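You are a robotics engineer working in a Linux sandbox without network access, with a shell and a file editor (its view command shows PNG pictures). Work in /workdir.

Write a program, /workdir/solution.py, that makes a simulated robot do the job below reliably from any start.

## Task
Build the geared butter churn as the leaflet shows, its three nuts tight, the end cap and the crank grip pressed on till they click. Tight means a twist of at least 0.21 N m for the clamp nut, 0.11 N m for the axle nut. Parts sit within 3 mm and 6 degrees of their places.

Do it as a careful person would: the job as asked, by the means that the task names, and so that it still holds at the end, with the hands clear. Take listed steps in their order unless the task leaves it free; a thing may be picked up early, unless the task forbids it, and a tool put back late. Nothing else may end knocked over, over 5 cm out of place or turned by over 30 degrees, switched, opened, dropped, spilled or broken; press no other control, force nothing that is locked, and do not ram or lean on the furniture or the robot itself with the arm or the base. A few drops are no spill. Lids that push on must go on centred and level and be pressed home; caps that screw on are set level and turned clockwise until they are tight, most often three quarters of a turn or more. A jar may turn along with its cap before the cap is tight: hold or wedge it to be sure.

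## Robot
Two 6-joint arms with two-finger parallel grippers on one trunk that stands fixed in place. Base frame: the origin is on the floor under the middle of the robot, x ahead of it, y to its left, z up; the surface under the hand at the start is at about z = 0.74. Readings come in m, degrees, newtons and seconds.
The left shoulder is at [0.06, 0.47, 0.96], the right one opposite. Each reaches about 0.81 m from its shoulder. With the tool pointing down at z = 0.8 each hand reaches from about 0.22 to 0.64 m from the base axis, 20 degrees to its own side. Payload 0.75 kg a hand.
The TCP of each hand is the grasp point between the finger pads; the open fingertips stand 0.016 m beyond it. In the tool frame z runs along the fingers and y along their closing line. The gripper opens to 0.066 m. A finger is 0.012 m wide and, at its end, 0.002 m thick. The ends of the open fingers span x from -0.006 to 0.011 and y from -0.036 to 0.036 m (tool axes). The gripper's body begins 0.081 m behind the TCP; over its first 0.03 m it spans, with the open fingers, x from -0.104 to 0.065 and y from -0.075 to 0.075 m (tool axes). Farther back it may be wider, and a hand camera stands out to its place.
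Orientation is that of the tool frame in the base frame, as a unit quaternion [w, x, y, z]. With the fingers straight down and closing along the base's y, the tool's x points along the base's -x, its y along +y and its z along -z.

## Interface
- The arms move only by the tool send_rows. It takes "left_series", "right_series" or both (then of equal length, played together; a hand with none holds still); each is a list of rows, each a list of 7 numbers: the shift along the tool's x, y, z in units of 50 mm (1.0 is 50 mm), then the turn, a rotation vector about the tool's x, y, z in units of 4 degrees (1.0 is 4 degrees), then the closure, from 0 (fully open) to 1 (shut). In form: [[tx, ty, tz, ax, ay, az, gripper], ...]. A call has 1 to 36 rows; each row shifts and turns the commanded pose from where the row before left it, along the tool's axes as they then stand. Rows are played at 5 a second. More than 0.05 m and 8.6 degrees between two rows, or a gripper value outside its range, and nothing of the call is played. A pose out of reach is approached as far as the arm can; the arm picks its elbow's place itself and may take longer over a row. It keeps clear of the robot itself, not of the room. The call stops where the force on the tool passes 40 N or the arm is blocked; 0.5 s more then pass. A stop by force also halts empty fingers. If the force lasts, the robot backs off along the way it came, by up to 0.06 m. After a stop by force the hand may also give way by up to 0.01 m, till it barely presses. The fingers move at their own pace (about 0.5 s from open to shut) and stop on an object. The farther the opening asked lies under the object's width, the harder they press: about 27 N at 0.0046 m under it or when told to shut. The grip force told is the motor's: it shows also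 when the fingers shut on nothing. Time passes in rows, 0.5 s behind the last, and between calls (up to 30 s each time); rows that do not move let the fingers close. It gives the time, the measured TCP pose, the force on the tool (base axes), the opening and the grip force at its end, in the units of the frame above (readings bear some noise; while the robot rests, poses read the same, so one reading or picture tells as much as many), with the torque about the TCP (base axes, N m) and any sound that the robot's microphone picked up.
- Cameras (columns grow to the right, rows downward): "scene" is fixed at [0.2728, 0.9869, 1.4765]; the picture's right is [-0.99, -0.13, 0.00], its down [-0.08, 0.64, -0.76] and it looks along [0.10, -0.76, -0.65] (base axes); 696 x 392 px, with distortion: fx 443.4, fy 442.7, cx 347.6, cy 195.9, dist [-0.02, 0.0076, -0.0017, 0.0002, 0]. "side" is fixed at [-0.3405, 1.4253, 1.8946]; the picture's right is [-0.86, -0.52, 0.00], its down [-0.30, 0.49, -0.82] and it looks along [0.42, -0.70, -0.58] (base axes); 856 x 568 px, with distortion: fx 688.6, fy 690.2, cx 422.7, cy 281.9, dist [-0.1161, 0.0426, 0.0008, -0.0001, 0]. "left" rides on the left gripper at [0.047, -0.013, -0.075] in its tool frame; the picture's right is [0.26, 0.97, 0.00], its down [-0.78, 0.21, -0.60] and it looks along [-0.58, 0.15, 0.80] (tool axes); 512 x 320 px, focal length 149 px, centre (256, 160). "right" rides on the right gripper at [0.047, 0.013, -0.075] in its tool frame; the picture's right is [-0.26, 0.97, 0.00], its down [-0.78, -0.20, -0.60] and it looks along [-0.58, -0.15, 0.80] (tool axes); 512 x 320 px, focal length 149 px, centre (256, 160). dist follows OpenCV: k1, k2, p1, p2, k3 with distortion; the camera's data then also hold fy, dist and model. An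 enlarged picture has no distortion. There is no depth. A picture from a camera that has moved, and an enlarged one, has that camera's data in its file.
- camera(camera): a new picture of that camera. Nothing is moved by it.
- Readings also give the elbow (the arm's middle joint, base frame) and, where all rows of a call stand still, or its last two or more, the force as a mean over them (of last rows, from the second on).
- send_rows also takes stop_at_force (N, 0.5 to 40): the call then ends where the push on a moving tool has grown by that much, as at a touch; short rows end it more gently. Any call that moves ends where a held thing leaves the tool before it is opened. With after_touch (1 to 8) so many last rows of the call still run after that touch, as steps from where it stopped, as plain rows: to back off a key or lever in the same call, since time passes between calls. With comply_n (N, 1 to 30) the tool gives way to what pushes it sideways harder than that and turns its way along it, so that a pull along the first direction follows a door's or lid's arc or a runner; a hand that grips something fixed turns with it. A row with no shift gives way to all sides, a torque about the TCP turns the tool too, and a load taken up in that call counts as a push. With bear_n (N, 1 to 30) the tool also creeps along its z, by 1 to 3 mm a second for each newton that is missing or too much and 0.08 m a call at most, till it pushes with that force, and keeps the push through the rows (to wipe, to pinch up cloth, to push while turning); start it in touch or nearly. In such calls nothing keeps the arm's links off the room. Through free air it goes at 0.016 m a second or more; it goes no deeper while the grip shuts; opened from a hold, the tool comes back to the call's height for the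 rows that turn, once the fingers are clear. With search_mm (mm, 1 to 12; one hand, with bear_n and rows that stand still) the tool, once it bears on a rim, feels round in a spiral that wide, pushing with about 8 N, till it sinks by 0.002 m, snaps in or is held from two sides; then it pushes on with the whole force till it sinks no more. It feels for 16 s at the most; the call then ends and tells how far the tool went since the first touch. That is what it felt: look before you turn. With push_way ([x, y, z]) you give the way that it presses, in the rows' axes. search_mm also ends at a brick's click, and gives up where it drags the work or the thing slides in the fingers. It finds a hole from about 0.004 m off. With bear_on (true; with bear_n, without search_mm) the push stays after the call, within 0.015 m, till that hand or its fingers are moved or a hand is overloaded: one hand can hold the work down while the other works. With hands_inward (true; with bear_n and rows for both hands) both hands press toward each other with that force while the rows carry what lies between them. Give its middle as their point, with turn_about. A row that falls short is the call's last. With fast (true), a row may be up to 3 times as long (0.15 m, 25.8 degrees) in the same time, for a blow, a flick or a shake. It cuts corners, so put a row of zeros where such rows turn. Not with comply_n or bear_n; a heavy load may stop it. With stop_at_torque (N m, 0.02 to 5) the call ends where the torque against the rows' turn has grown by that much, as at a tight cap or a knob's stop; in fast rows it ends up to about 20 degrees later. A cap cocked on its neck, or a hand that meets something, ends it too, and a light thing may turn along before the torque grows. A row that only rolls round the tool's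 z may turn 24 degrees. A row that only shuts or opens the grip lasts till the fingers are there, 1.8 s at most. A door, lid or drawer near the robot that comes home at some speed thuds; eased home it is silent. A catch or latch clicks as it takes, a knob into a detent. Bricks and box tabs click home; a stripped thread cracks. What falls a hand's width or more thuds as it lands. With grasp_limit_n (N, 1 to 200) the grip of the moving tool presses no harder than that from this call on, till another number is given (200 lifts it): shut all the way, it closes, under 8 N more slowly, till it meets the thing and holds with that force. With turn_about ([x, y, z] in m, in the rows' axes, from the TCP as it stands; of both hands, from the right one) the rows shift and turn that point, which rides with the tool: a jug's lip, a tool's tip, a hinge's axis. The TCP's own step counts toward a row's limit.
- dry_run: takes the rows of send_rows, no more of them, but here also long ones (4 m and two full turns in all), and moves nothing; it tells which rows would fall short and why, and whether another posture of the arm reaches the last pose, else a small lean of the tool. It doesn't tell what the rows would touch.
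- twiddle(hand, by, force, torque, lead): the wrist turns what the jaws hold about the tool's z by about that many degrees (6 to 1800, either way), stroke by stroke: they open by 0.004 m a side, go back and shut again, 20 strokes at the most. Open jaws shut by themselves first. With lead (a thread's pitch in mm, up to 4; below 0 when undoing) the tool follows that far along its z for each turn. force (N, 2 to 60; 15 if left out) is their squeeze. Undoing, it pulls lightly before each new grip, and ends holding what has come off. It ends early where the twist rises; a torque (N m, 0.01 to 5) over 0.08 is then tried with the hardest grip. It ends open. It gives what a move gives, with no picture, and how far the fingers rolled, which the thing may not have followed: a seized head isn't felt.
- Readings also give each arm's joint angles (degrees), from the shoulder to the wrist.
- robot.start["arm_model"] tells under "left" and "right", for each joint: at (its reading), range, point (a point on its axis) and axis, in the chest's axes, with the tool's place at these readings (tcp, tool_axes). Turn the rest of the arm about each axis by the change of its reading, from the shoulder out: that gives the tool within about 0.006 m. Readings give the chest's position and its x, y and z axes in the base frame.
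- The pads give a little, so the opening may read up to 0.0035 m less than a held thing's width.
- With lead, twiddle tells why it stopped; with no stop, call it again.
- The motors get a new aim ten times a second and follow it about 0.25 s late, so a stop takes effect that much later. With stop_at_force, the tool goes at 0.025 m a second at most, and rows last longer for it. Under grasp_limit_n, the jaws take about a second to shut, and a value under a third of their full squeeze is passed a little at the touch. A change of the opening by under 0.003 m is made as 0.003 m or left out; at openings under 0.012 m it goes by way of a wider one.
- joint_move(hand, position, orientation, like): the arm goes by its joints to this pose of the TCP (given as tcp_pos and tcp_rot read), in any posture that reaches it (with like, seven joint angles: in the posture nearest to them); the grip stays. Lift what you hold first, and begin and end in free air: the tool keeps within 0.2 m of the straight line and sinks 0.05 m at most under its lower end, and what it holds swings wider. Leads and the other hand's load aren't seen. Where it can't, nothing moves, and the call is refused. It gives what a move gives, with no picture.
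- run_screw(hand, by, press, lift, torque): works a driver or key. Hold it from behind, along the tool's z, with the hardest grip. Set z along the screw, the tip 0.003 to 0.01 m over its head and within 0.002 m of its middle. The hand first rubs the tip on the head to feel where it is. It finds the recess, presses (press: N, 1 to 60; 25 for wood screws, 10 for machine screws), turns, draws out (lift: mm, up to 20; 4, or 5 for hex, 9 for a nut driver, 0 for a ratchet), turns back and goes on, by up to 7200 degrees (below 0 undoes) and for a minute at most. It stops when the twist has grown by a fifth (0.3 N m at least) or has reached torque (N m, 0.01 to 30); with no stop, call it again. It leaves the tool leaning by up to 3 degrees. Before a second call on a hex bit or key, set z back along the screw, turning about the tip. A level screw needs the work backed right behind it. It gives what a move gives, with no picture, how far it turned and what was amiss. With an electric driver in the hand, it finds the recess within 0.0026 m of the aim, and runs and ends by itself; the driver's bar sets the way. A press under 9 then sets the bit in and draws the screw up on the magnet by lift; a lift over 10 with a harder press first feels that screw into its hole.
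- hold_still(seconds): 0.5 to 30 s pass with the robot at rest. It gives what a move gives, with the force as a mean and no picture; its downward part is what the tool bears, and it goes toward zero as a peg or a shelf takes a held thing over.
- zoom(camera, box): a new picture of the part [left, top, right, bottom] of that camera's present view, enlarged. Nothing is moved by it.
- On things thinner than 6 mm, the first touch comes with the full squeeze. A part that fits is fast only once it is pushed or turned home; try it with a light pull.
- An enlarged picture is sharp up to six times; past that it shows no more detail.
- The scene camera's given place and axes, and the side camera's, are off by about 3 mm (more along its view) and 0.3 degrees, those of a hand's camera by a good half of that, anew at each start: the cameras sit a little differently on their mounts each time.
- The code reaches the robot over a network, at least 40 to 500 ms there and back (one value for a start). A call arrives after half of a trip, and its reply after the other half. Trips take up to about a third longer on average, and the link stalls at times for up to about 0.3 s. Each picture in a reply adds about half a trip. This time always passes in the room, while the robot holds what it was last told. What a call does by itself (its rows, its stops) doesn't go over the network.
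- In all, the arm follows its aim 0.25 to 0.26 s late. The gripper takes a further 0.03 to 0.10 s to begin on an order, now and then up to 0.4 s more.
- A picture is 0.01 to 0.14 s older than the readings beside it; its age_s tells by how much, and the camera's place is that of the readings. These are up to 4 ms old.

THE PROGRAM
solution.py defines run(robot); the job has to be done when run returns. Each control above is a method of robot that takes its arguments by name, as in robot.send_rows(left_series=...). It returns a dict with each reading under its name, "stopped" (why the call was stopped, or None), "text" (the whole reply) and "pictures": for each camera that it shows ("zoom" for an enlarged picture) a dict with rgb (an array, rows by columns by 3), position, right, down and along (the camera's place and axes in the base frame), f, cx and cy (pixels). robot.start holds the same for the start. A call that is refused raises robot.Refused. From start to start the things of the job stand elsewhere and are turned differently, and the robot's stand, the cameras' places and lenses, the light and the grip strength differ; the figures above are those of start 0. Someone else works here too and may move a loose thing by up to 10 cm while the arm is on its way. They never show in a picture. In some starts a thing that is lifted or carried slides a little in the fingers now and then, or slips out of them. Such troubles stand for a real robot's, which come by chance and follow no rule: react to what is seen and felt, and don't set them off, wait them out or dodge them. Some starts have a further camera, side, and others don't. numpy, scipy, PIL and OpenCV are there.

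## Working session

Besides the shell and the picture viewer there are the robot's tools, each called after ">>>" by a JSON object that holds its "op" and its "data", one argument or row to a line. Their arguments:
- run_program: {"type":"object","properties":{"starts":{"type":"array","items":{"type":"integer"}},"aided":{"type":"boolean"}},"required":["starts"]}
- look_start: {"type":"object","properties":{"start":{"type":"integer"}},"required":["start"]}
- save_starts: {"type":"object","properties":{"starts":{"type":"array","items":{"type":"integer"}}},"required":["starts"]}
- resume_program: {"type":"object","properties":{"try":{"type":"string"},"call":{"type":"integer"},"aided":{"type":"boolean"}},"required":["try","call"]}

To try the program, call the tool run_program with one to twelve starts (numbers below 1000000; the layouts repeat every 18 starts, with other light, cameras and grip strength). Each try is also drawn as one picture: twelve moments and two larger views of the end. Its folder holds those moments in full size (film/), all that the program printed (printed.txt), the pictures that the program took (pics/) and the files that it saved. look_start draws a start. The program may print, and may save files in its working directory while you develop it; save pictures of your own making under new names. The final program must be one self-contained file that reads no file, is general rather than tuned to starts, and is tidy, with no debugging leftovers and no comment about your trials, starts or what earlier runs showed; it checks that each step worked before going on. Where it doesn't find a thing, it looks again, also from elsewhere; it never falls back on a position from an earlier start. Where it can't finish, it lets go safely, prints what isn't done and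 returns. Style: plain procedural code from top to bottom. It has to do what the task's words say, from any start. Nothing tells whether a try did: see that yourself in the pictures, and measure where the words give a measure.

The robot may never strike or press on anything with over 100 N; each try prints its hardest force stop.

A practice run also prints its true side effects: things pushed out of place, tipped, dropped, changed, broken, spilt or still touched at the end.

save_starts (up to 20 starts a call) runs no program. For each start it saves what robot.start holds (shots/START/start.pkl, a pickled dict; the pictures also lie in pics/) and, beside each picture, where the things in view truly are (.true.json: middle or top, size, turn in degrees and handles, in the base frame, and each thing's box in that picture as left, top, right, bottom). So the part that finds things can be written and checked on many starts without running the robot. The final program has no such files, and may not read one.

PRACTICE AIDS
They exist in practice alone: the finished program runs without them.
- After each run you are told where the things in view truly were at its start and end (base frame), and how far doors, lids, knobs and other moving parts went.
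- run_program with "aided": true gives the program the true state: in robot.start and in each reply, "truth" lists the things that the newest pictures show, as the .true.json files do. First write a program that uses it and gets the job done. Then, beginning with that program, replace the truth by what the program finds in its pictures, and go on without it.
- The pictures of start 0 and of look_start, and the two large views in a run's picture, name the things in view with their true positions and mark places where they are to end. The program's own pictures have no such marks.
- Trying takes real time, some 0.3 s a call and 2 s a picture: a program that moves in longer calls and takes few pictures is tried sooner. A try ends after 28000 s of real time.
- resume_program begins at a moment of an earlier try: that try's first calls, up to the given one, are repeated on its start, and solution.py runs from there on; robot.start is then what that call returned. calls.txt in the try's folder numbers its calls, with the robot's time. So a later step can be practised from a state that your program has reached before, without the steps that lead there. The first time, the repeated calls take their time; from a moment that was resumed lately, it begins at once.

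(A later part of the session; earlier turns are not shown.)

```bash
cd /workdir; ls; ls src dev runs; wc -l src/*.py dev/*.py
```

```text
dev
pics
runs
shots
solution.py
src
start0
dev:
__pycache__
lib0.py
plot.py
shapefit.py
vt.py

runs:
002_start8
003_start0
004_start11
004_start4
004_start8
005_start4
006_start3
007_start3
008_start3
009_start4
010_start4
011_start3
011_start4
011_start6

src:
a_geo.py
b_shapes.py
c_fit.py
   90 src/a_geo.py
   59 src/b_shapes.py
  184 src/c_fit.py
  125 dev/lib0.py
   14 dev/plot.py
  119 dev/shapefit.py
   21 dev/vt.py
  612 total
```

```bash
cd /workdir; cat src/a_geo.py src/b_shapes.py src/c_fit.py
```

```text
import time

import cv2
import numpy as np
from scipy.spatial.transform import Rotation

MM = 1e-3
UP = np.array([0.0, 0.0, 1.0])
DOWN = np.diag([-1.0, 1.0, -1.0])


# ---------------------------------------------------------------- poses

def frame(R=np.eye(3), p=(0, 0, 0)):
    T = np.eye(4)
    T[:3, :3] = R
    T[:3, 3] = p
    return T


def shift(x=0.0, y=0.0, z=0.0):
    return frame(p=(x, y, z))


def turn(vector):
    return cv2.Rodrigues(np.array(vector, float))[0]


def turn_of(R):
    return Rotation.from_matrix(R).as_rotvec()


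def about_z(degrees):
    return turn((0, 0, np.radians(degrees)))


def about_y(degrees):
    return turn((0, np.radians(degrees), 0))


def about_x(degrees):
    return turn((np.radians(degrees), 0, 0))


def inverse(T):
    return frame(T[:3, :3].T, -T[:3, :3].T @ T[:3, 3])


def carry(T, points):
    return np.asarray(points, float) @ T[:3, :3].T + T[:3, 3]


def unit(v):
    v = np.asarray(v, float)
    return v / np.maximum(np.linalg.norm(v, axis=-1, keepdims=True), 1e-12)


def norm(v):
    return float(np.linalg.norm(v))


def heading(v):
    return float(np.degrees(np.arctan2(v[1], v[0])))


def wrap(degrees, period=360.0):
    return (degrees + period / 2) % period - period / 2


def angle_between(a, b):
    return float(np.degrees(np.arccos(np.clip(unit(a) @ unit(b), -1, 1))))


def swing(a, b):
    """The smallest rotation that takes direction a to direction b."""
    return turn(unit(np.cross(a, b)) * np.radians(angle_between(a, b)))


def nudge(T, step):
    """T turned about its own origin by step[3:] and moved by step[:3], both in outer axes."""
    return frame(turn(step[3:]) @ T[:3, :3], T[:3, 3] + step[:3])


def gap(A, B):
    """The step for nudge that takes A to B."""
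    return np.r_[B[:3, 3] - A[:3, 3], turn_of(B[:3, :3] @ A[:3, :3].T)]


def standing(x, y, z, yaw=0.0):
    return frame(about_z(yaw), (x, y, z))


# ---------------------------------------------------------------- shapes of the parts (mm)

def loft(rings, colour, crease=25.0, strength=1.0):
    """A surface through closed rings of points, listed from the underside out, up and in again."""
    V = np.array(rings, float) * MM
    W = np.roll(V, -1, axis=1)
    normal = unit(np.cross(W[1:] - V[:-1], V[1:] - W[:-1]))
    tris = np.concatenate([np.stack([V[:-1], W[:-1], W[1:]], 2).reshape(-1, 3, 3),
                           np.stack([V[:-1], W[1:], V[1:]], 2).reshape(-1, 3, 3)])
    tris = tris[np.linalg.norm(np.cross(tris[:, 1] - tris[:, 0], tris[:, 2] - tris[:, 0]), axis=1) > 1e-12]
    edges = np.concatenate([np.stack([V[1:-1], W[1:-1], normal[:-1], normal[1:]], 2).reshape(-1, 4, 3),
                            np.stack([V[:-1], V[1:], normal, np.roll(normal, 1, axis=1)], 2).reshape(-1, 4, 3)])
    bend = np.degrees(np.arccos(np.clip((edges[:, 2] * edges[:, 3]).sum(1), -1, 1)))
    real = (bend > 0.5) & (np.linalg.norm(edges[:, 1] - edges[:, 0], axis=1) > 1e-6)
    n = int(real.sum())
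    return {"tris": tris, "edges": edges[real], "sharp": bend[real] > crease,
            "colour": np.full(n, colour), "strength": np.full(n, strength)}


def circle(radius, sides=48, centre=(0, 0), start=0.0):
    a = np.radians(start + np.arange(sides) * 360.0 / sides)
    return np.c_[np.cos(a), np.sin(a)] * radius + centre


def level(outline, z):
    return np.c_[outline, np.full(len(outline), float(z))]


def lathe(profile, colour, centre=(0, 0), sides=48, start=0.0, **options):
    return loft([level(circle(r, sides, centre, start), z) for r, z in profile], colour, **options)


def slab(outline, low, high, colour, **options):
    middle = outline * 0 + outline.mean(0)
    return loft([level(middle, low), level(outline, low), level(outline, high), level(middle, high)], colour, **options)


def joined(*shapes):
    return {key: np.concatenate([s[key] for s in shapes]) for key in shapes[0]}


def placed(shape, T):
    edges = shape["edges"] @ T[:3, :3].T
    edges[:, :2] += T[:3, 3]
    return dict(shape, tris=carry(T, shape["tris"]), edges=edges)


def arc(radius, first, last, pieces, centre=(0, 0)):
    a = np.radians(np.linspace(first, last, pieces + 1))
    return np.c_[np.cos(a), np.sin(a)] * radius + centre


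def teeth(count, flank, phase=0.0):
    """A gear's outline from one flank, given as (radius, half width) from root to tip."""
    tooth = [(r, -np.arcsin(w / r)) for r, w in flank] + [(r, np.arcsin(w / r)) for r, w in flank[::-1]]
    return np.array([(r * np.cos(a + b), r * np.sin(a + b))
                     for b in np.radians(phase + np.arange(count) * 360.0 / count) for r, a in tooth])


# ---------------------------------------------------------------- fitting shapes to pictures

def project(pic, points):
    c = (np.atleast_2d(points) - pic["T"][:3, 3]) @ pic["T"][:3, :3]
    depth = np.maximum(c[:, 2], 1e-4)
    x, y = c[:, 0] / depth, c[:, 1] / depth
    if pic["dist"] is not None:
        k1, k2, p1, p2, k3 = pic["dist"]
        r = np.minimum(x * x + y * y, 2.0)
        g = 1 + k1 * r + k2 * r * r + k3 * r ** 3
        x, y = x * g + 2 * p1 * x * y + p2 * (r + 2 * x * x), y * g + p1 * (r + 2 * y * y) + 2 * p2 * x * y
    return np.c_[pic["f"] * x + pic["cx"], pic["fy"] * y + pic["cy"]]


def in_view(pic, points, margin=2.0):
    uv = project(pic, points)
    height, width = pic["rgb"].shape[:2]
    ahead = (np.atleast_2d(points) - pic["T"][:3, 3]) @ pic["T"][:3, 2] > 0.01
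    return ahead & (uv.min(1) > margin) & (uv[:, 0] < width - 1 - margin) & (uv[:, 1] < height - 1 - margin)


def as_picture(raw):
    """A picture as the robot gives it, with its camera's pose as a matrix."""
    u, _, v = np.linalg.svd(np.array([raw["right"], raw["down"], raw["along"]], float).T)
    return {"rgb": np.asarray(raw["rgb"]), "T": frame(u @ v, raw["position"]), "dist": raw.get("dist"),
            "f": raw["f"], "fy": raw.get("fy", raw["f"]), "cx": raw["cx"] - 0.5, "cy": raw["cy"] - 0.5}


def tones(pic):
    """Brightness, redness and blueness as logarithms, so that shade changes only the first."""
    if "tones" not in pic:
        r, g, b = cv2.split(np.log(cv2.GaussianBlur(pic["rgb"].astype(np.float32), (0, 0), 0.7) + 14.0))
        pic["tones"] = cv2.merge([(r + g + b) / 3, 1.6 * (r - g), 1.6 * (b - g)])
    return pic["tones"]


def sample(image, uv):
    flat = uv.reshape(-1, 2).astype(np.float32)
    count = len(flat)
    flat = np.concatenate([flat, np.zeros((-count % 512, 2), np.float32)]).reshape(-1, 512, 2)
    values = cv2.remap(image, flat, None, cv2.INTER_LINEAR, borderMode=cv2.BORDER_REPLICATE)
    return values.reshape((-1,) + image.shape[2:])[:count].reshape(uv.shape[:-1] + image.shape[2:])


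def hidden(eye, points, tris):
    """Which of the points lie behind one of the triangles, seen from the eye."""
    rays, corners = points - eye, tris - eye
    ahead = unit(rays.mean(0))
    corners = corners[np.einsum("ij,ij->i", np.cross(corners[:, 0], corners[:, 1]), corners[:, 2]) < 0]
    across = unit(np.cross(ahead, np.eye(3)[np.argmin(np.abs(ahead))]))
    axes = np.array([across, np.cross(ahead, across), ahead]).T
    p, c = rays @ axes, corners @ axes
    keep = c[:, :, 2].max(1) > 1e-3
    corners, c = corners[keep], c[keep]
    p, c = p[:, :2] / np.maximum(p[:, 2:], 1e-6), c[:, :, :2] / np.maximum(c[:, :, 2:], 1e-6)
    low, high = c.min(1), c.max(1)
    keep = (low < p.max(0)).all(1) & (high > p.min(0)).all(1)
    corners, low, high = corners[keep], low[keep], high[keep]
    i, j = np.nonzero((p[:, :1] > low[:, 0]) & (p[:, :1] < high[:, 0]) & (p[:, 1:] > low[:, 1]) & (p[:, 1:] < high[:, 1]))
    walls = np.cross(corners, np.roll(corners, -1, axis=1))
    inside = (np.einsum("nkj,nj->nk", walls[j], rays[i]) <= 0).all(1)
    i, j = i[inside], j[inside]
    normal = walls[j].sum(1)
    share = np.einsum("nj,nj->n", normal, corners[j, 0]) / np.minimum(np.einsum("nj,nj->n", normal, rays[i]), -1e-15)
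    result = np.zeros(len(points), bool)
    result[i[(1 - share) * np.linalg.norm(rays[i], axis=1) > 0.8 * MM]] = True
    return result


def outline(shape, pose, pic, cover=None, count=500):
    """Points along the edges of the shape that the picture should show, in the shape's own axes."""
    back = inverse(pose)
    eye = carry(back, pic["T"][:3, 3])
    edges = shape["edges"]
    facing = np.einsum("nkj,nj->nk", edges[:, 2:], unit(eye - edges[:, :2].mean(1)))
    rim = facing[:, 0] * facing[:, 1] < 0
    chosen = np.flatnonzero((rim | shape["sharp"] & (facing.min(1) > 0.1)) & (shape["strength"] > 0))
    ends = carry(pose, edges[chosen, :2].reshape(-1, 3))
    uv = np.clip(project(pic, ends), -300, 1200).reshape(-1, 2, 2)
    shown = in_view(pic, ends, -300).reshape(-1, 2).any(1)
    total = np.cumsum(np.linalg.norm(uv[:, 1] - uv[:, 0], axis=1) * shown)
    if not len(total) or total[-1] < 20:
        return None
    spacing = max(total[-1] / (1.6 * count), 1.5)
    marks = np.arange(spacing / 2, total[-1], spacing)
    k = np.searchsorted(total, marks)
    before = np.r_[0, total][k]
    share = ((marks - before) / (total[k] - before))[:, None]
    e = chosen[k]
    points = edges[e, 0] * (1 - share) + edges[e, 1] * share
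    keep = in_view(pic, carry(pose, points), 4)
    if keep.sum() < 8:
        return None
    points, e = points[keep], e[keep]
    outward = unit(edges[e, 2] + edges[e, 3])
    keep = ~hidden(eye, points + outward * 0.15 * MM, shape["tris"])
    if cover is not None and len(cover):
        keep &= ~hidden(eye, points, carry(back, cover))
    if keep.sum() < 8:
        return None
    e = e[keep]
    return {"pic": pic, "points": points[keep], "along": unit(edges[e, 1] - edges[e, 0]), "outward": outward[keep],
            "rim": rim[e], "colour": shape["colour"][e], "spacing": spacing,
            "weight": np.where(rim[e], 1.0, 0.5) * shape["strength"][e]}


def on_picture(marks, pose):
    """Where the outline's points fall in their picture, and the direction out of the shape there."""
    pic = marks["pic"]
    uv = project(pic, carry(pose, marks["points"]))
    along = unit(project(pic, carry(pose, marks["points"] + marks["along"] * 1e-5)) - uv)
    out = project(pic, carry(pose, marks["points"] + marks["outward"] * 1e-5)) - uv
    normal = along[:, ::-1] * (1, -1)
    return uv, normal * np.where((normal * out).sum(1) < 0, -1, 1)[:, None]


def edge_profiles(marks, uv, normal, offsets):
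    """How much each offset along each point's normal looks like its edge, from 0 to 1."""
    image = tones(marks["pic"])
    spots = uv[:, None] + normal[:, None] * offsets[None, :, None]
    side = normal[:, None, ::-1] * (1.2, -1.2)
    step = normal[:, None] * 0.9
    change = sum(sample(image, spots + step + side * s) - sample(image, spots - step + side * s) for s in (-1, 0, 1)) / 3
    return np.linalg.norm(change, axis=2)


def rates(marks, pose, normal):
    """Pixels along each normal for each of the six ways of nudging the pose."""
    pic = marks["pic"]
    world = carry(pose, marks["points"])
    c = (world - pic["T"][:3, 3]) @ pic["T"][:3, :3]
    ray = np.c_[normal, -(normal * c[:, :2]).sum(1) / c[:, 2]] * pic["f"] / c[:, 2:] @ pic["T"][:3, :3].T
    return np.c_[ray, np.cross(world - pose[:3, 3], ray)]


def nearest_edges(marks, pose, reach):
    """For each point the offset in pixels to the best edge within reach, and how plain that edge is."""
    uv, normal = on_picture(marks, pose)
    offsets = np.linspace(-reach - 1, reach + 1, int(min(4 * reach + 5, 41)))
    strength = edge_profiles(marks, uv, normal, offsets)
    peak = (strength[:, 1:-1] >= strength[:, :-2]) & (strength[:, 1:-1] > strength[:, 2:])
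    plain = strength[:, 1:-1] ** 2 / (strength[:, 1:-1] ** 2 + 0.07 ** 2)
    best = np.argmax(peak * plain * strength[:, 1:-1] ** 0.5 * np.exp(-0.7 * (offsets[1:-1] / reach) ** 2), axis=1)
    rows = np.arange(len(uv))
    a, b, c = (strength[rows, best + k] for k in range(3))
    fine = np.clip(0.5 * (a - c) / np.minimum(a - 2 * b + c, -1e-9), -0.5, 0.5) * (offsets[1] - offsets[0])
    return uv, normal, offsets[best + 1] + fine, plain[rows, best] * peak[rows, best]


def refine(shape, pose, pics, spread, reaches=(8, 5, 3, 2, 1.5), cover=None, expected=None, count=500):
    """Fit the pose to the pictures. spread: covariance of the pose about what is expected."""
    expected = pose if expected is None else expected
    prior = np.linalg.inv(spread)
    views, drawn, information = [], None, np.zeros((6, 6))
    for reach in reaches:
        if drawn is None or norm(gap(drawn, pose) * (1, 1, 1, 0.03, 0.03, 0.03)) > 1.0 * MM:
            views, drawn = [v for v in (outline(shape, pose, p, cover, count) for p in pics) if v], pose
        if not views:
            return {"pose": pose, "match": 0.0, "seen": 0.0, "information": information, "views": []}
        found = [nearest_edges(v, pose, reach) for v in views]
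        J = np.concatenate([rates(v, pose, f[1]) for v, f in zip(views, found)])
        offset = np.concatenate([f[2] for f in found])
        plain = np.concatenate([f[3] for f in found])
        weight = np.concatenate([v["weight"] * min(v["spacing"] / 12, 1.0) for v in views])
        pull, step = gap(pose, expected), np.zeros(6)
        for width in (1.0, 0.7, 0.5, 0.4):
            w = weight * plain / (1 + ((offset - J @ step) / (reach * width)) ** 2) ** 2 / max(0.25 * reach, 0.5) ** 2
            information = J.T @ (J * w[:, None])
            step = np.linalg.solve(information + prior, J.T @ (w * offset) + prior @ pull)
        pose = nudge(pose, step)
    match = (weight * plain * np.exp(-((offset - J @ step) / 1.2) ** 2)).sum() / weight.sum()
    seen = sum(len(v["points"]) * v["spacing"] for v in views)
    return {"pose": pose, "match": float(match), "seen": seen, "information": information, "views": views}


def spread_of(move, tilt, spin=None, rise=None, R=np.eye(3)):
    """A covariance for nudges from deviations in mm and degrees, across and along the z of R."""
    spin, rise = tilt if spin is None else spin, move if rise is None else rise
    C = np.zeros((6, 6))
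    C[:3, :3] = R @ np.diag((np.array([move, move, rise]) * MM) ** 2) @ R.T
    C[3:, 3:] = R @ np.diag(np.radians([tilt, tilt, spin]) ** 2) @ R.T
    return C
```

```bash
cd /workdir; cat dev/lib0.py dev/vt.py dev/shapefit.py solution.py
```

```text
import numpy as np, cv2, pickle, json
from scipy.spatial.transform import Rotation as Rot
from PIL import Image
def T_of(R,p):
    T=np.eye(4); T[:3,:3]=R; T[:3,3]=p; return T
def rv(v): return Rot.from_rotvec(np.asarray(v,float)).as_matrix()
def lg(R): return Rot.from_matrix(R).as_rotvec()
def inv(T): return T_of(T[:3,:3].T,-T[:3,:3].T@T[:3,3])
def pose(r,h):
    q=r[h+'_tcp_rot']; return T_of(Rot.from_quat([q[1],q[2],q[3],q[0]]).as_matrix(),r[h+'_tcp_pos'])
def quat(R):
    q=Rot.from_matrix(R).as_quat(); return [float(q[3]),float(q[0]),float(q[1]),float(q[2])]
DOWN=np.diag([-1.,1,-1])
def Rz(a): return rv([0,0,np.radians(a)])
def Ry(a): return rv([0,np.radians(a),0])
def Rx(a): return rv([np.radians(a),0,0])
def camT(p):
    R=np.array([p['right'],p['down'],p['along']],float).T
    U,_,V=np.linalg.svd(R); return T_of(U@V,p['position'])
def proj(p,P,T=None):
    T=camT(p) if T is None else T
    c=(np.atleast_2d(P)-T[:3,3])@T[:3,:3]
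    x=c[:,0]/c[:,2]; y=c[:,1]/c[:,2]
    if 'dist' in p:
        k1,k2,p1,p2,k3=p['dist']; r=x*x+y*y; g=1+k1*r+k2*r*r+k3*r**3
        x,y=x*g+2*p1*x*y+p2*(r+2*x*x), y*g+p1*(r+2*y*y)+2*p2*x*y
    return np.c_[p['f']*x+p['cx'],p.get('fy',p['f'])*y+p['cy']]
SH={'left':np.array([0.06,0.47,0.96]),'right':np.array([0.06,-0.47,0.96])}
SG={'left':np.array([-1,1,1,-1,1,-1.]),'right':np.ones(6)}
L1=np.hypot(0.3,0.05955); A1=np.arctan2(0.05955,0.3); L2=0.3; L3=0.1999
TOOL=np.diag([1.,1,1])
def fk(h,q):
    q=np.asarray(q)*SG[h]
    R=Rz(q[0])@Ry(q[1]); p=SH[h]+R@[0.05955,0,0.3]
    R=R@Ry(q[2]); p=p+R@[0,0,L2]
    R=R@Rz(q[3])@Ry(q[4])@Rz(q[5]); p=p+R@[0,0,L3]
    return T_of(R,p)
def ik(h,T):
    w=T[:3,3]-L3*T[:3,2]-SH[h]
    q0=np.arctan2(w[1],w[0]); r=np.hypot(w[0],w[1]); d=np.linalg.norm(w)
    c=(d*d-L1*L1-L2*L2)/(2*L1*L2)
    if c>1: return None
    e=np.arccos(c); a=np.arctan2(r,w[2])-np.arctan2(L2*np.sin(e),L1+L2*c)
    q1=a-A1; q2=e+A1
    M=(rv([0,0,q0])@rv([0,q1+q2,0])).T@T[:3,:3]
    q4=np.arccos(np.clip(M[2,2],-1,1)); q3=np.arctan2(M[1,2],M[0,2]); q5=np.arctan2(M[2,1],-M[2,0])
    return np.degrees([q0,q1,q2,q3,q4,q5])*SG[h]
def joints(r,h):
    q=r[h+'_joint angles']; return np.array(q[:2]+q[3:],float)
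def row(A,B,g):
    D=inv(A)@B
    return [float(v) for v in D[:3,3]/0.05]+[float(v) for v in np.degrees(lg(D[:3,:3]))/4]+[float(g)]
def path(A,B,step=0.025,turn=7.0):
    w=lg(A[:3,:3].T@B[:3,:3]); n=max(1,int(np.ceil(max(np.linalg.norm(B[:3,3]-A[:3,3])/step,np.degrees(np.linalg.norm(w))/turn))))
    return [T_of(A[:3,:3]@rv(w*k/n),A[:3,3]+(B[:3,3]-A[:3,3])*k/n) for k in range(1,n+1)]
class Bot:
    def __init__(s,robot):
        s.robot=robot; s.r=robot.start; s.cmd={h:pose(s.r,h) for h in SH}; s.g={h:0.0 for h in SH}; s.shots={}
        s.size={c:p['rgb'].shape for c,p in s.r.get('pictures',{}).items()}
    def play(s,h,Ts,**kw):
        for i in range(0,len(Ts),36):
            rows=[]
            for T in Ts[i:i+36]:
                rows.append(row(s.cmd[h],T,s.g[h])); s.cmd[h]=T
            s.r=s.robot.send_rows(**{h+'_series':rows},**kw)
            if s.r['stopped']:
                print('stopped',s.r['stopped']); s.cmd[h]=pose(s.r,h); break
        return s.r
    def move(s,h,T,hold=2,step=0.025,**kw):
        return s.play(h,path(s.cmd[h],T,step)+[T]*hold,**kw)
    def jm(s,h,T):
        s.r=s.robot.joint_move(hand=h,position=[float(v) for v in T[:3,3]],orientation=quat(T[:3,:3])); s.cmd[h]=T; return s.r
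    def grip(s,h,g,**kw):
        s.g[h]=g; return s.play(h,[s.cmd[h]]*3,**kw)
    def keep(s,name,p,r):
        p=dict(p); p['read']={k:v for k,v in s.r.items() if k not in('pictures','text')}; p['truth']=r.get('truth'); p['cmd']=dict(s.cmd)
        pickle.dump(p,open(name+'.pkl','wb')); Image.fromarray(p['rgb']).save(name+'.png'); return p
    def cam(s,c,name):
        r=s.robot.camera(camera=c); return s.keep(name,r['pictures'][c],r)
    def zoom(s,c,uv,k,name,size=None):
        H,W=size or {'scene':(392,696),'side':(568,856)}.get(c,(320,512))
        w,h=W/k/2,H/k/2
        u=min(max(uv[0],w),W-w); v=min(max(uv[1],h),H-h)
        r=s.robot.zoom(camera=c,box=[float(u-w),float(v-h),float(u+w),float(v+h)]); return s.keep(name,r['pictures']['zoom'],r)
def sheet(files,out,cols=2,scale=1.0):
    ims=[Image.open(f).convert('RGB') if isinstance(f,str) else Image.fromarray(f) for f in files]
    ims=[i.resize((int(i.width*scale),int(i.height*scale)),Image.LANCZOS) for i in ims] if scale!=1 else ims
    w=max(i.width for i in ims); h=max(i.height for i in ims)
    W=Image.new('RGB',(w*cols,h*((len(ims)+cols-1)//cols)))
    for k,i in enumerate(ims): W.paste(i,((k%cols)*w,(k//cols)*h))
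    W.save(out)
def settle(b,h,T,n=5,tol=0.0007):
    for k in range(n):
        M=pose(b.r,h); e=T[:3,3]-M[:3,3]
        if np.linalg.norm(e)<tol: break
        C=b.cmd[h].copy(); C[:3,3]+=e*(1.0 if k==0 else 1.2); b.move(h,C,hold=1)
def travel(b,h,T,z=0.97):
    A=b.cmd[h].copy(); A[2,3]=max(z,A[2,3]); B=T.copy(); B[2,3]=max(z,B[2,3])
    b.play(h,path(b.cmd[h],A,0.03)+path(A,B,0.04)+path(B,T,0.025)+[T]*2)
def jq(b,h,q):
    T=fk(h,q); q=[float(v) for v in q]
    b.r=b.robot.joint_move(hand=h,position=[float(v) for v in T[:3,3]],orientation=quat(T[:3,:3]),like=q[:2]+[0.0]+q[2:]); b.cmd[h]=T
def ikn(h,T):
    q=ik(h,T)
    if abs(q[3])>90: q[3]-=180*np.sign(q[3]); q[4]=-q[4]; q[5]-=180*np.sign(q[5])
    return q
def rect(p,o,ex,ey,xr,yr,s,grid=5,T=None,gain=1.0):
    xs=np.arange(xr[0],xr[1],1/s); ys=np.arange(yr[1],yr[0],-1/s); X,Y=np.meshgrid(xs,ys)
    P=np.asarray(o)+(X.reshape(-1,1)*np.asarray(ex)+Y.reshape(-1,1)*np.asarray(ey))*1e-3
    u=proj(p,P,T).astype(np.float32).reshape(X.shape+(2,))
    im=cv2.remap(p['rgb'],u[...,0],u[...,1],cv2.INTER_CUBIC)
    im=np.clip(im*float(gain),0,255).astype(np.uint8)
    if grid:
        ov=im.copy()
        for x in np.arange(np.ceil(xr[0]/grid)*grid,xr[1],grid):
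            c=int(round((x-xr[0])*s)); cv2.line(ov,(c,0),(c,im.shape[0]),(0,255,255),1)
        for y in np.arange(np.ceil(yr[0]/grid)*grid,yr[1],grid):
            c=int(round((yr[1]-y)*s)); cv2.line(ov,(0,c),(im.shape[1],c),(0,255,255),1)
        im=cv2.addWeighted(im,0.75,ov,0.25,0)
        for x in np.arange(np.ceil(xr[0]/grid/2)*grid*2,xr[1],grid*2): cv2.putText(im,'%g'%x,(int((x-xr[0])*s)-6,10),0,0.33,(255,255,255))
        for y in np.arange(np.ceil(yr[0]/grid/2)*grid*2,yr[1],grid*2): cv2.putText(im,'%g'%y,(0,int((yr[1]-y)*s)+3),0,0.33,(255,255,255))
    return im
def load(f):
    import glob
    return pickle.load(open(sorted(glob.glob(f))[0],'rb'))
import sys,glob,pickle,json
sys.path.insert(0,'/workdir/dev')
import numpy as np, cv2
np.set_printoptions(suppress=True,linewidth=200,precision=3)
from lib0 import sheet,load,rect
import lib0
for _f in sorted(glob.glob('/workdir/src/[a-z]_*.py')):
    if 'zz' not in _f: exec(compile(open(_f).read(),_f,'exec'))
def draw(pic,marks,pose,scale=1.5,gain=1.3,im=None,col=(0,255,255)):
    if im is None: im=cv2.resize(np.clip(pic['rgb']*float(gain),0,255).astype(np.uint8),None,fx=scale,fy=scale,interpolation=cv2.INTER_CUBIC)
    if marks:
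        uv,n=on_picture(marks,pose)
        for (u,v),r in zip((uv+0.5)*scale-0.5,marks['rim']):
            x,y=int(round(u)),int(round(v))
            if 0<=y<im.shape[0] and 0<=x<im.shape[1]: im[y,x]=col if r else (255,0,255)
    return im
def label(im,s):
    cv2.putText(im,s,(3,13),0,0.45,(0,0,0),3); cv2.putText(im,s,(3,13),0,0.45,(255,255,255),1); return im
def tr(p,n,near=None):
    L=[t for t in p['truth'] if t['name']==n]
    return min(L,key=lambda t:0 if near is None else norm(np.array(t['centre'])[:2]-near[:2]))
from vt import *
def m_stand(P):
    a,b,c=P['a'],P['b'],P['c']
    o=np.concatenate([arc(c,k*90,k*90+90,3,(sx*(a-c),sy*(b-c))) for k,(sx,sy) in enumerate(((1,1),(-1,1),(-1,-1),(1,-1)))])
    s=joined(slab(o,0,P['h'],0),lathe([(P['ri'],P['h']),(P['ro'],P['h']),(P['ro'],P['hr']),(P['rc'],P['hr']),(P['ri'],P['hc']),(P['ri'],P['h']),(P['ro'],P['h'])][1:],0))
    for x in (-1,1): s=joined(s,lathe([(P['rr'],P['h']),(P['rr'],P['ht']-1),(P['rr']-1,P['ht']),(0,P['ht'])],1,(x*P['x'],0),16))
    return s
def m_plate(P):
    R,w,x,y,b=P['R'],P['w'],P['x'],P['y'],P['b']
    e=np.degrees(np.arcsin(w/R)); g=np.degrees(np.arccos((R*R+y*y-b*b)/(2*R*y))); k=np.degrees(np.arccos((R*R-y*y-b*b)/(2*b*y)))
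    o=np.concatenate([arc(w,-90,90,8,(x,0)),arc(R,e,90-g,8),arc(b,90-k,90+k,10,(0,y))[1:-1],arc(R,90+g,180-e,8),arc(w,90,270,8,(-x,0)),arc(R,180+e,360-e,20)])
    h=P['h']
    hole=lambda r,c,n,st:lathe([(r+0.1,0),(r,0),(r,h),(r+0.1,h)][::-1],0,c,n,st,crease=45)
    return joined(slab(o,0,h,0,crease=40),hole(P['r0'],(0,0),24,0),hole(P['r1'],(x,0),20,0),hole(P['r1'],(-x,0),20,0),
        lathe([(P['rb'],h),(P['rb'],P['hb']),(0,P['hb'])],0,(0,y),24),lathe([(P['ra'],P['hb']),(P['ra'],P['ha']),(P['rt'],P['ha']+0.01),(P['rt'],P['ht']-1),(P['rt']-1,P['ht']),(0,P['ht'])],1,(0,y),16))
def m_nut(P):
    r,c,h=P['r'],P['c'],P['h']
    return lathe([(P['ri'],0),(P['rc'],0),(P['rc'],P['hc']),(r-c,P['hc']),(r,P['hc']+c),(r,h-c),(r-c,h),(P['rh'],h),(P['ri'],h-(P['rh']-P['ri'])),(P['ri'],0),(P['rc'],0)][:-1],0,crease=50)
def m_cap(P):
    return lathe([(0,0),(P['r']-0.4,0),(P['r'],0.4),(P['r'],P['h1']),(P['r2'],P['h']),(0,P['h'])],0,crease=60)
def m_sgear(P):
    o=teeth(12,[(P['r0'],P['w0']),(P['r1'],P['w1']),(P['r2'],P['w2'])])
    q=circle(P['s']*np.sqrt(2),4,start=45)
    return joined(slab(o,0,P['h'],0,crease=40),lathe([(P['rh'],P['h']),(P['rh'],P['H']),(0,P['H'])],0),loft([level(q*1.02,P['H']),level(q,P['H']),level(q,0)],0))
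def m_lgear(P):
    o=teeth(28,[(P['r0'],P['w0']),(P['r1'],P['w1']),(P['r2'],P['w2'])])
    return joined(slab(o,0,P['h'],0,crease=40),lathe([(P['rh'],P['h']),(P['rh'],P['H']),(P['ri'],P['H']),(P['ri'],0)],0),lathe([(P['rp'],P['h']),(P['rp'],P['hp']-1.5),(P['rp']-1.2,P['hp']),(0,P['hp'])],1,(0,P['y']),16))
def m_ring(P):
    return lathe([(P['ri'],0),(P['rl']-1.5,0),(P['rl'],2),(P['rl'],P['h1']),(P['ro'],P['h1']),(P['ro'],P['h']),(P['ri'],P['h']),(P['ri'],0),(P['rl']-1.5,0)],0,sides=64,crease=60)
def m_grip(P):
    return lathe([(0,0),(P['r0']-0.8,0),(P['r0'],0.8),(P['r1'],P['z1']),(P['r2'],P['z2']),(P['r3'],P['z3']),(P['r4'],P['z4']),(0,P['z4'])],0,sides=32,crease=70)
def m_paddle(P):
    w,t,c=P['w'],P['t'],P['c']
    o=np.concatenate([arc(c,k*90,k*90+90,2,(sx*(w-c),sy)) for k,(sx,sy) in enumerate(((1,P['h']-c),(-1,P['h']-c),(-1,c),(1,c)))])
    blade=placed(slab(o,-t,t,0,crease=60),frame(about_x(90)))
    wins=[placed(loft([level(q,t+0.01),level(q*1.0,-t-0.01)],0),frame(about_x(90))) for q in []]
    s=P['s']*np.sqrt(2)
    return joined(blade,placed(blade,frame(about_z(90))),lathe([(0,0),(P['rh'],0),(P['rh'],P['hh']-3),(P['rh']-2.5,P['hh']),(0,P['hh'])],0,sides=24,crease=70),
      lathe([(P['rs'],P['hh']),(P['rs'],P['hs']),(0,P['hs'])],1,sides=16),lathe([(s,P['hs']),(s,P['hq']-3),(s*0.7,P['hq']),(0,P['hq'])],1,sides=4,start=45),lathe([(P['rp'],P['hq']),(P['rp'],P['ht']-1.2),(P['rp']-0.9,P['ht']),(0,P['ht'])],1,sides=12,crease=70))
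def m_jar(P):
    s=lathe([(0,0),(P['r']-1,0),(P['r'],1),(P['r'],P['h']),(P['ri'],P['h']),(P['ri'],P['hb']),(0,P['hb'])],0,sides=64,crease=60)
    s=joined(s,lathe([(P['rp'],P['hb']),(P['rp'],P['hp']-4),(P['rp']-2,P['hp']),(0,P['hp'])],1,sides=12,crease=70))
    s['tris']=s['tris'][:1]
    return s
SH_={'churn stand':(m_stand,dict(a=90,b=62,c=16,h=10,ri=51.5,ro=58,rc=54,hr=20,hc=17,rr=4,ht=147,x=72)),
'gear plate':(m_plate,dict(R=53,w=14,x=72,y=50,b=17,h=6,r0=8.6,r1=5,rb=11,hb=16,ra=4,ha=46,rt=3.2,ht=63)),
'clamp nut':(m_nut,dict(r=13.8,c=0.7,h=16,rc=8,hc=4,ri=4.1,rh=5.1)),
'axle nut':(m_nut,dict(r=12.3,c=0.7,h=16,rc=7.5,hc=4,ri=3.3,rh=4.2)),
'shaft bush':(m_nut,dict(r=11.8,c=0.5,h=16,rc=8,hc=6,ri=4.3,rh=5.1)),
'end cap':(m_cap,dict(r=7.8,h1=13,r2=5,h=15)),
'small gear':(m_sgear,dict(r0=11.7,w0=1.6,r1=15,w1=1.4,r2=17.5,w2=0.4,h=8,rh=9,H=18,s=3.35)),
'large gear':(m_lgear,dict(r0=31.7,w0=2,r1=35,w1=1.5,r2=37.5,w2=0.5,h=8,rh=11,H=28,ri=4.4,rp=3,hp=26,y=25)),
'seal ring':(m_ring,dict(ri=42,rl=46.3,ro=52,h1=8,h=12)),
'crank grip':(m_grip,dict(r0=9.3,r1=9.3,z1=20,r2=11.3,z2=36,r3=10.3,z3=44,r4=6,z4=48)),
'churn paddle':(m_paddle,dict(w=40,t=3,c=4,h=68,rh=8,hh=76,rs=4,hs=124,s=3,hq=144,rp=2,ht=151)),
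'churn jar':(m_jar,dict(r=50,ri=47,h=110,hb=4,rp=3,hp=44))}
def truth_pose(t):
    c=np.array(t['centre']); R=about_z(t['yaw'])
    if t['name']=='crank grip':
        R=R@about_y(-87); return frame(R,c-R[:,2]*0.024)
    c[2]=t['foot_top_z'][0]
    if t['name']=='gear plate': c-=R[:,1]*0.007
    return frame(R,c)
def coarse(shape,pose,pic,rad,cover=None):
    m=outline(shape,pose,pic,cover,300)
    if m is None: return pose
    uv,n=on_picture(m,pose); im=cv2.GaussianBlur(tones(pic),(0,0),1.5)
    gx=cv2.Sobel(im,cv2.CV_32F,1,0)/4; gy=cv2.Sobel(im,cv2.CV_32F,0,1)/4
    s=np.arange(-rad,rad+1,2.0); D=np.stack(np.meshgrid(s,s),-1).reshape(-1,2)
    S=uv[None]+D[:,None]
    g=np.linalg.norm(sample(gx,S)*n[:,:1]+sample(gy,S)*n[:,1:],axis=2)
    d=D[np.argmax((g/(g+0.08)*m['weight']).sum(1))]
    z=(carry(pose,m['points'].mean(0))-pic['T'][:3,3])@pic['T'][:3,2]
    return nudge(pose,np.r_[pic['T'][:3,:2]@d*z/pic['f'],0,0,0])
def bundle(name,obs,fixed=(),iters=(5,4,3,2,2,1.5,1.5),P=None,sig=1.0):
    mk,P0=SH_[name]; P=dict(P or P0); keys=[k for k in P if k not in fixed]; n=len(keys)
    for reach in iters:
        sh=mk(P); sh['colour']=np.arange(len(sh['edges']))
        var=[mk({**P,k:P[k]+1e-3})['edges'] for k in keys]
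        N=n+6*len(obs); H=np.zeros((N,N)); g=np.zeros(N)
        H[:n,:n]+=np.eye(n)/sig**2; g[:n]+=np.array([P0[k]-P[k] for k in keys])/sig**2
        for i,o in enumerate(obs):
            sl=slice(n+6*i,n+6*i+6); pr=np.linalg.inv(o['spread']); H[sl,sl]+=pr; g[sl]+=pr@gap(o['pose'],o['pose0'])
            o['marks']=[]
            for pic in o['pics']:
                m=outline(sh,o['pose'],pic,o.get('cover'),800); o['marks'].append(m)
                if m is None: continue
                uv,nr,off,pl=nearest_edges(m,o['pose'],reach); J=rates(m,o['pose'],nr)
                e=m['colour']; E=sh['edges'][e]; s=(np.linalg.norm(m['points']-E[:,0],axis=1)/np.linalg.norm(E[:,1]-E[:,0],axis=1))[:,None]
                Js=np.array([((((v[e,0]*(1-s)+v[e,1]*s)-m['points'])@o['pose'][:3,:3].T)*J[:,:3]).sum(1)/1e-3 if len(v)==len(sh['edges']) else np.zeros(len(e)) for v in var]).T
                w=m['weight']*pl/(1+(off/(0.5*reach))**2)**2*min(m['spacing']/12,1)/0.25
                A=np.zeros((len(e),N)); A[:,:n]=Js; A[:,sl]=J
                H+=A.T@(A*w[:,None]); g+=A.T@(w*off)
                o['match']=(m['weight']*pl*np.exp(-(off/1.2)**2)).sum()/m['weight'].sum()
        x=np.linalg.solve(H,g)
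        for j,k in enumerate(keys): P[k]+=x[j]
        for i,o in enumerate(obs): o['pose']=nudge(o['pose'],x[n+6*i:n+6*i+6])
    sd=np.sqrt(np.diag(np.linalg.inv(H)))[:n]
    print(name,' '.join('%s=%.2f(%.2f)'%(k,P[k],s) for k,s in zip(keys,sd)),'| match',np.round([o.get('match',0) for o in obs],2))
    return P
def table_obs(name):
    obs=[]; mk,P=SH_[name]; sh=mk(P)
    for f in sorted(glob.glob('runs/004_*/s*_'+name.replace(' ','_')+'_*.pkl'))+sorted(glob.glob('runs/005_*/'+name.replace(' ','_')+'_*_z.pkl')):
        p=pickle.load(open(f,'rb')); pic=as_picture(p); L=[t for t in p['truth'] if t['name']==name]
        if not L: continue
        t=min(L,key=lambda t:norm(project(pic,t['centre'])[0]-np.array(pic['rgb'].shape[1::-1])/2))
        hand='005' in f; T=truth_pose(t); sp=spread_of(4,2 if hand else 0.4,2 if hand else 1)
        if name=='crank grip': sp=spread_of(4,3)
        T1=coarse(sh,T,pic,40); r=refine(sh,T1,[pic],sp,expected=T)
        if r['match']>0.2: obs.append(dict(pics=[pic],pose=r['pose'],pose0=T,spread=sp,f=f))
    return obs
def crop(o,k=0,size=380):
    pic=o['pics'][k]; m=o['marks'][k]; uv=on_picture(m,o['pose'])[0]; c=(uv.min(0)+uv.max(0))/2; s=size/((uv.max(0)-uv.min(0)).max()*1.1)
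    s=min(s,3); im=draw(pic,m,o['pose'],s); return cv2.getRectSubPix(im,(size,size),tuple(float(int(v)) +0.5 for v in c*s))
if __name__=='__main__':
    ims=[]
    for name in SH_:
        obs=table_obs(name); P=bundle(name,obs); ims.append(crop(obs[-1]))
    sheet(ims,'/tmp/a.png',4)
import sys; sys.path.insert(0,'/workdir/dev')
from lib0 import *
np.set_printoptions(suppress=True,linewidth=200)
def run(robot):
    b=Bot(robot); rng=np.random.default_rng(1)
    tr=robot.start['truth']; c=np.array(tr[0]['centre']); c[2]=0.76
    home={h:T_of(Rz(-SH[h][1]*90)@DOWN,[0.22,SH[h][1]*0.75,1.05]) for h in SH}
    for h in SH: b.move(h,home[h],step=0.04)
    def shots(h,n):
        b.cam(h,n+'_0')
        for k,uv in enumerate(((256,85),(130,70),(382,70),(256,200))): b.zoom(h,uv,2.4,n+'_%d'%(k+1))
    for h in ('left','right'):
        sg=np.sign(SH[h][1]); k=0
        b.move(h,T_of(Rz(0)@Ry(25)@DOWN,[0.36,sg*0.62,1.0]),step=0.04)
        for g in (0,0.3,0.6,0.9):
            b.grip(h,g); b.grip(h,g); b.cam(h,f'fing_{h}_{g}_0'); b.zoom(h,(256,135),3.5,f'fing_{h}_{g}_1')
        b.grip(h,0); b.move(h,home[h],step=0.04)
        while k<(22 if h=='left' else 12):
            p=np.array([rng.uniform(0.28,0.6),sg*rng.uniform(-0.02,0.42),rng.uniform(0.94,1.0)])
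            d=p-SH[h]; az=np.degrees(np.arctan2(d[1],d[0])); v=c-p
            yaw=np.degrees(np.arctan2(v[1],v[0]))+rng.uniform(-25,25) if np.hypot(*v[:2])>0.1 else az+rng.uniform(-120,120)
            T=T_of(Rz(az)@Ry(-rng.uniform(-10,30) if k%2 else 0)@Rx(rng.uniform(-15,15) if k%2 else 0)@Rz(yaw-az)@DOWN,p)
            q=ik(h,T)
            if q is None or q[2]<30 or abs(q[5])>140 or q[4]<25 or q[4]>120: continue
            q0=ik(h,b.cmd[h]); n=int(np.abs(q-q0).max()/3)+1
            n=max(n,int(np.linalg.norm(b.cmd[h][:3,3]-p)/0.025)+1)
            Ts=[fk(h,q0+(q-q0)*(i+1)/n) for i in range(n)]
            if min(t[2,3] for t in Ts)<0.925: continue
            b.play(h,Ts+[T]*3); shots(h,f'k_{h}_{k:02d}'); k+=1
        q0=ik(h,b.cmd[h]); q=ik(h,home[h]); b.play(h,[fk(h,q0+(q-q0)*(i+1)/35) for i in range(35)])
```

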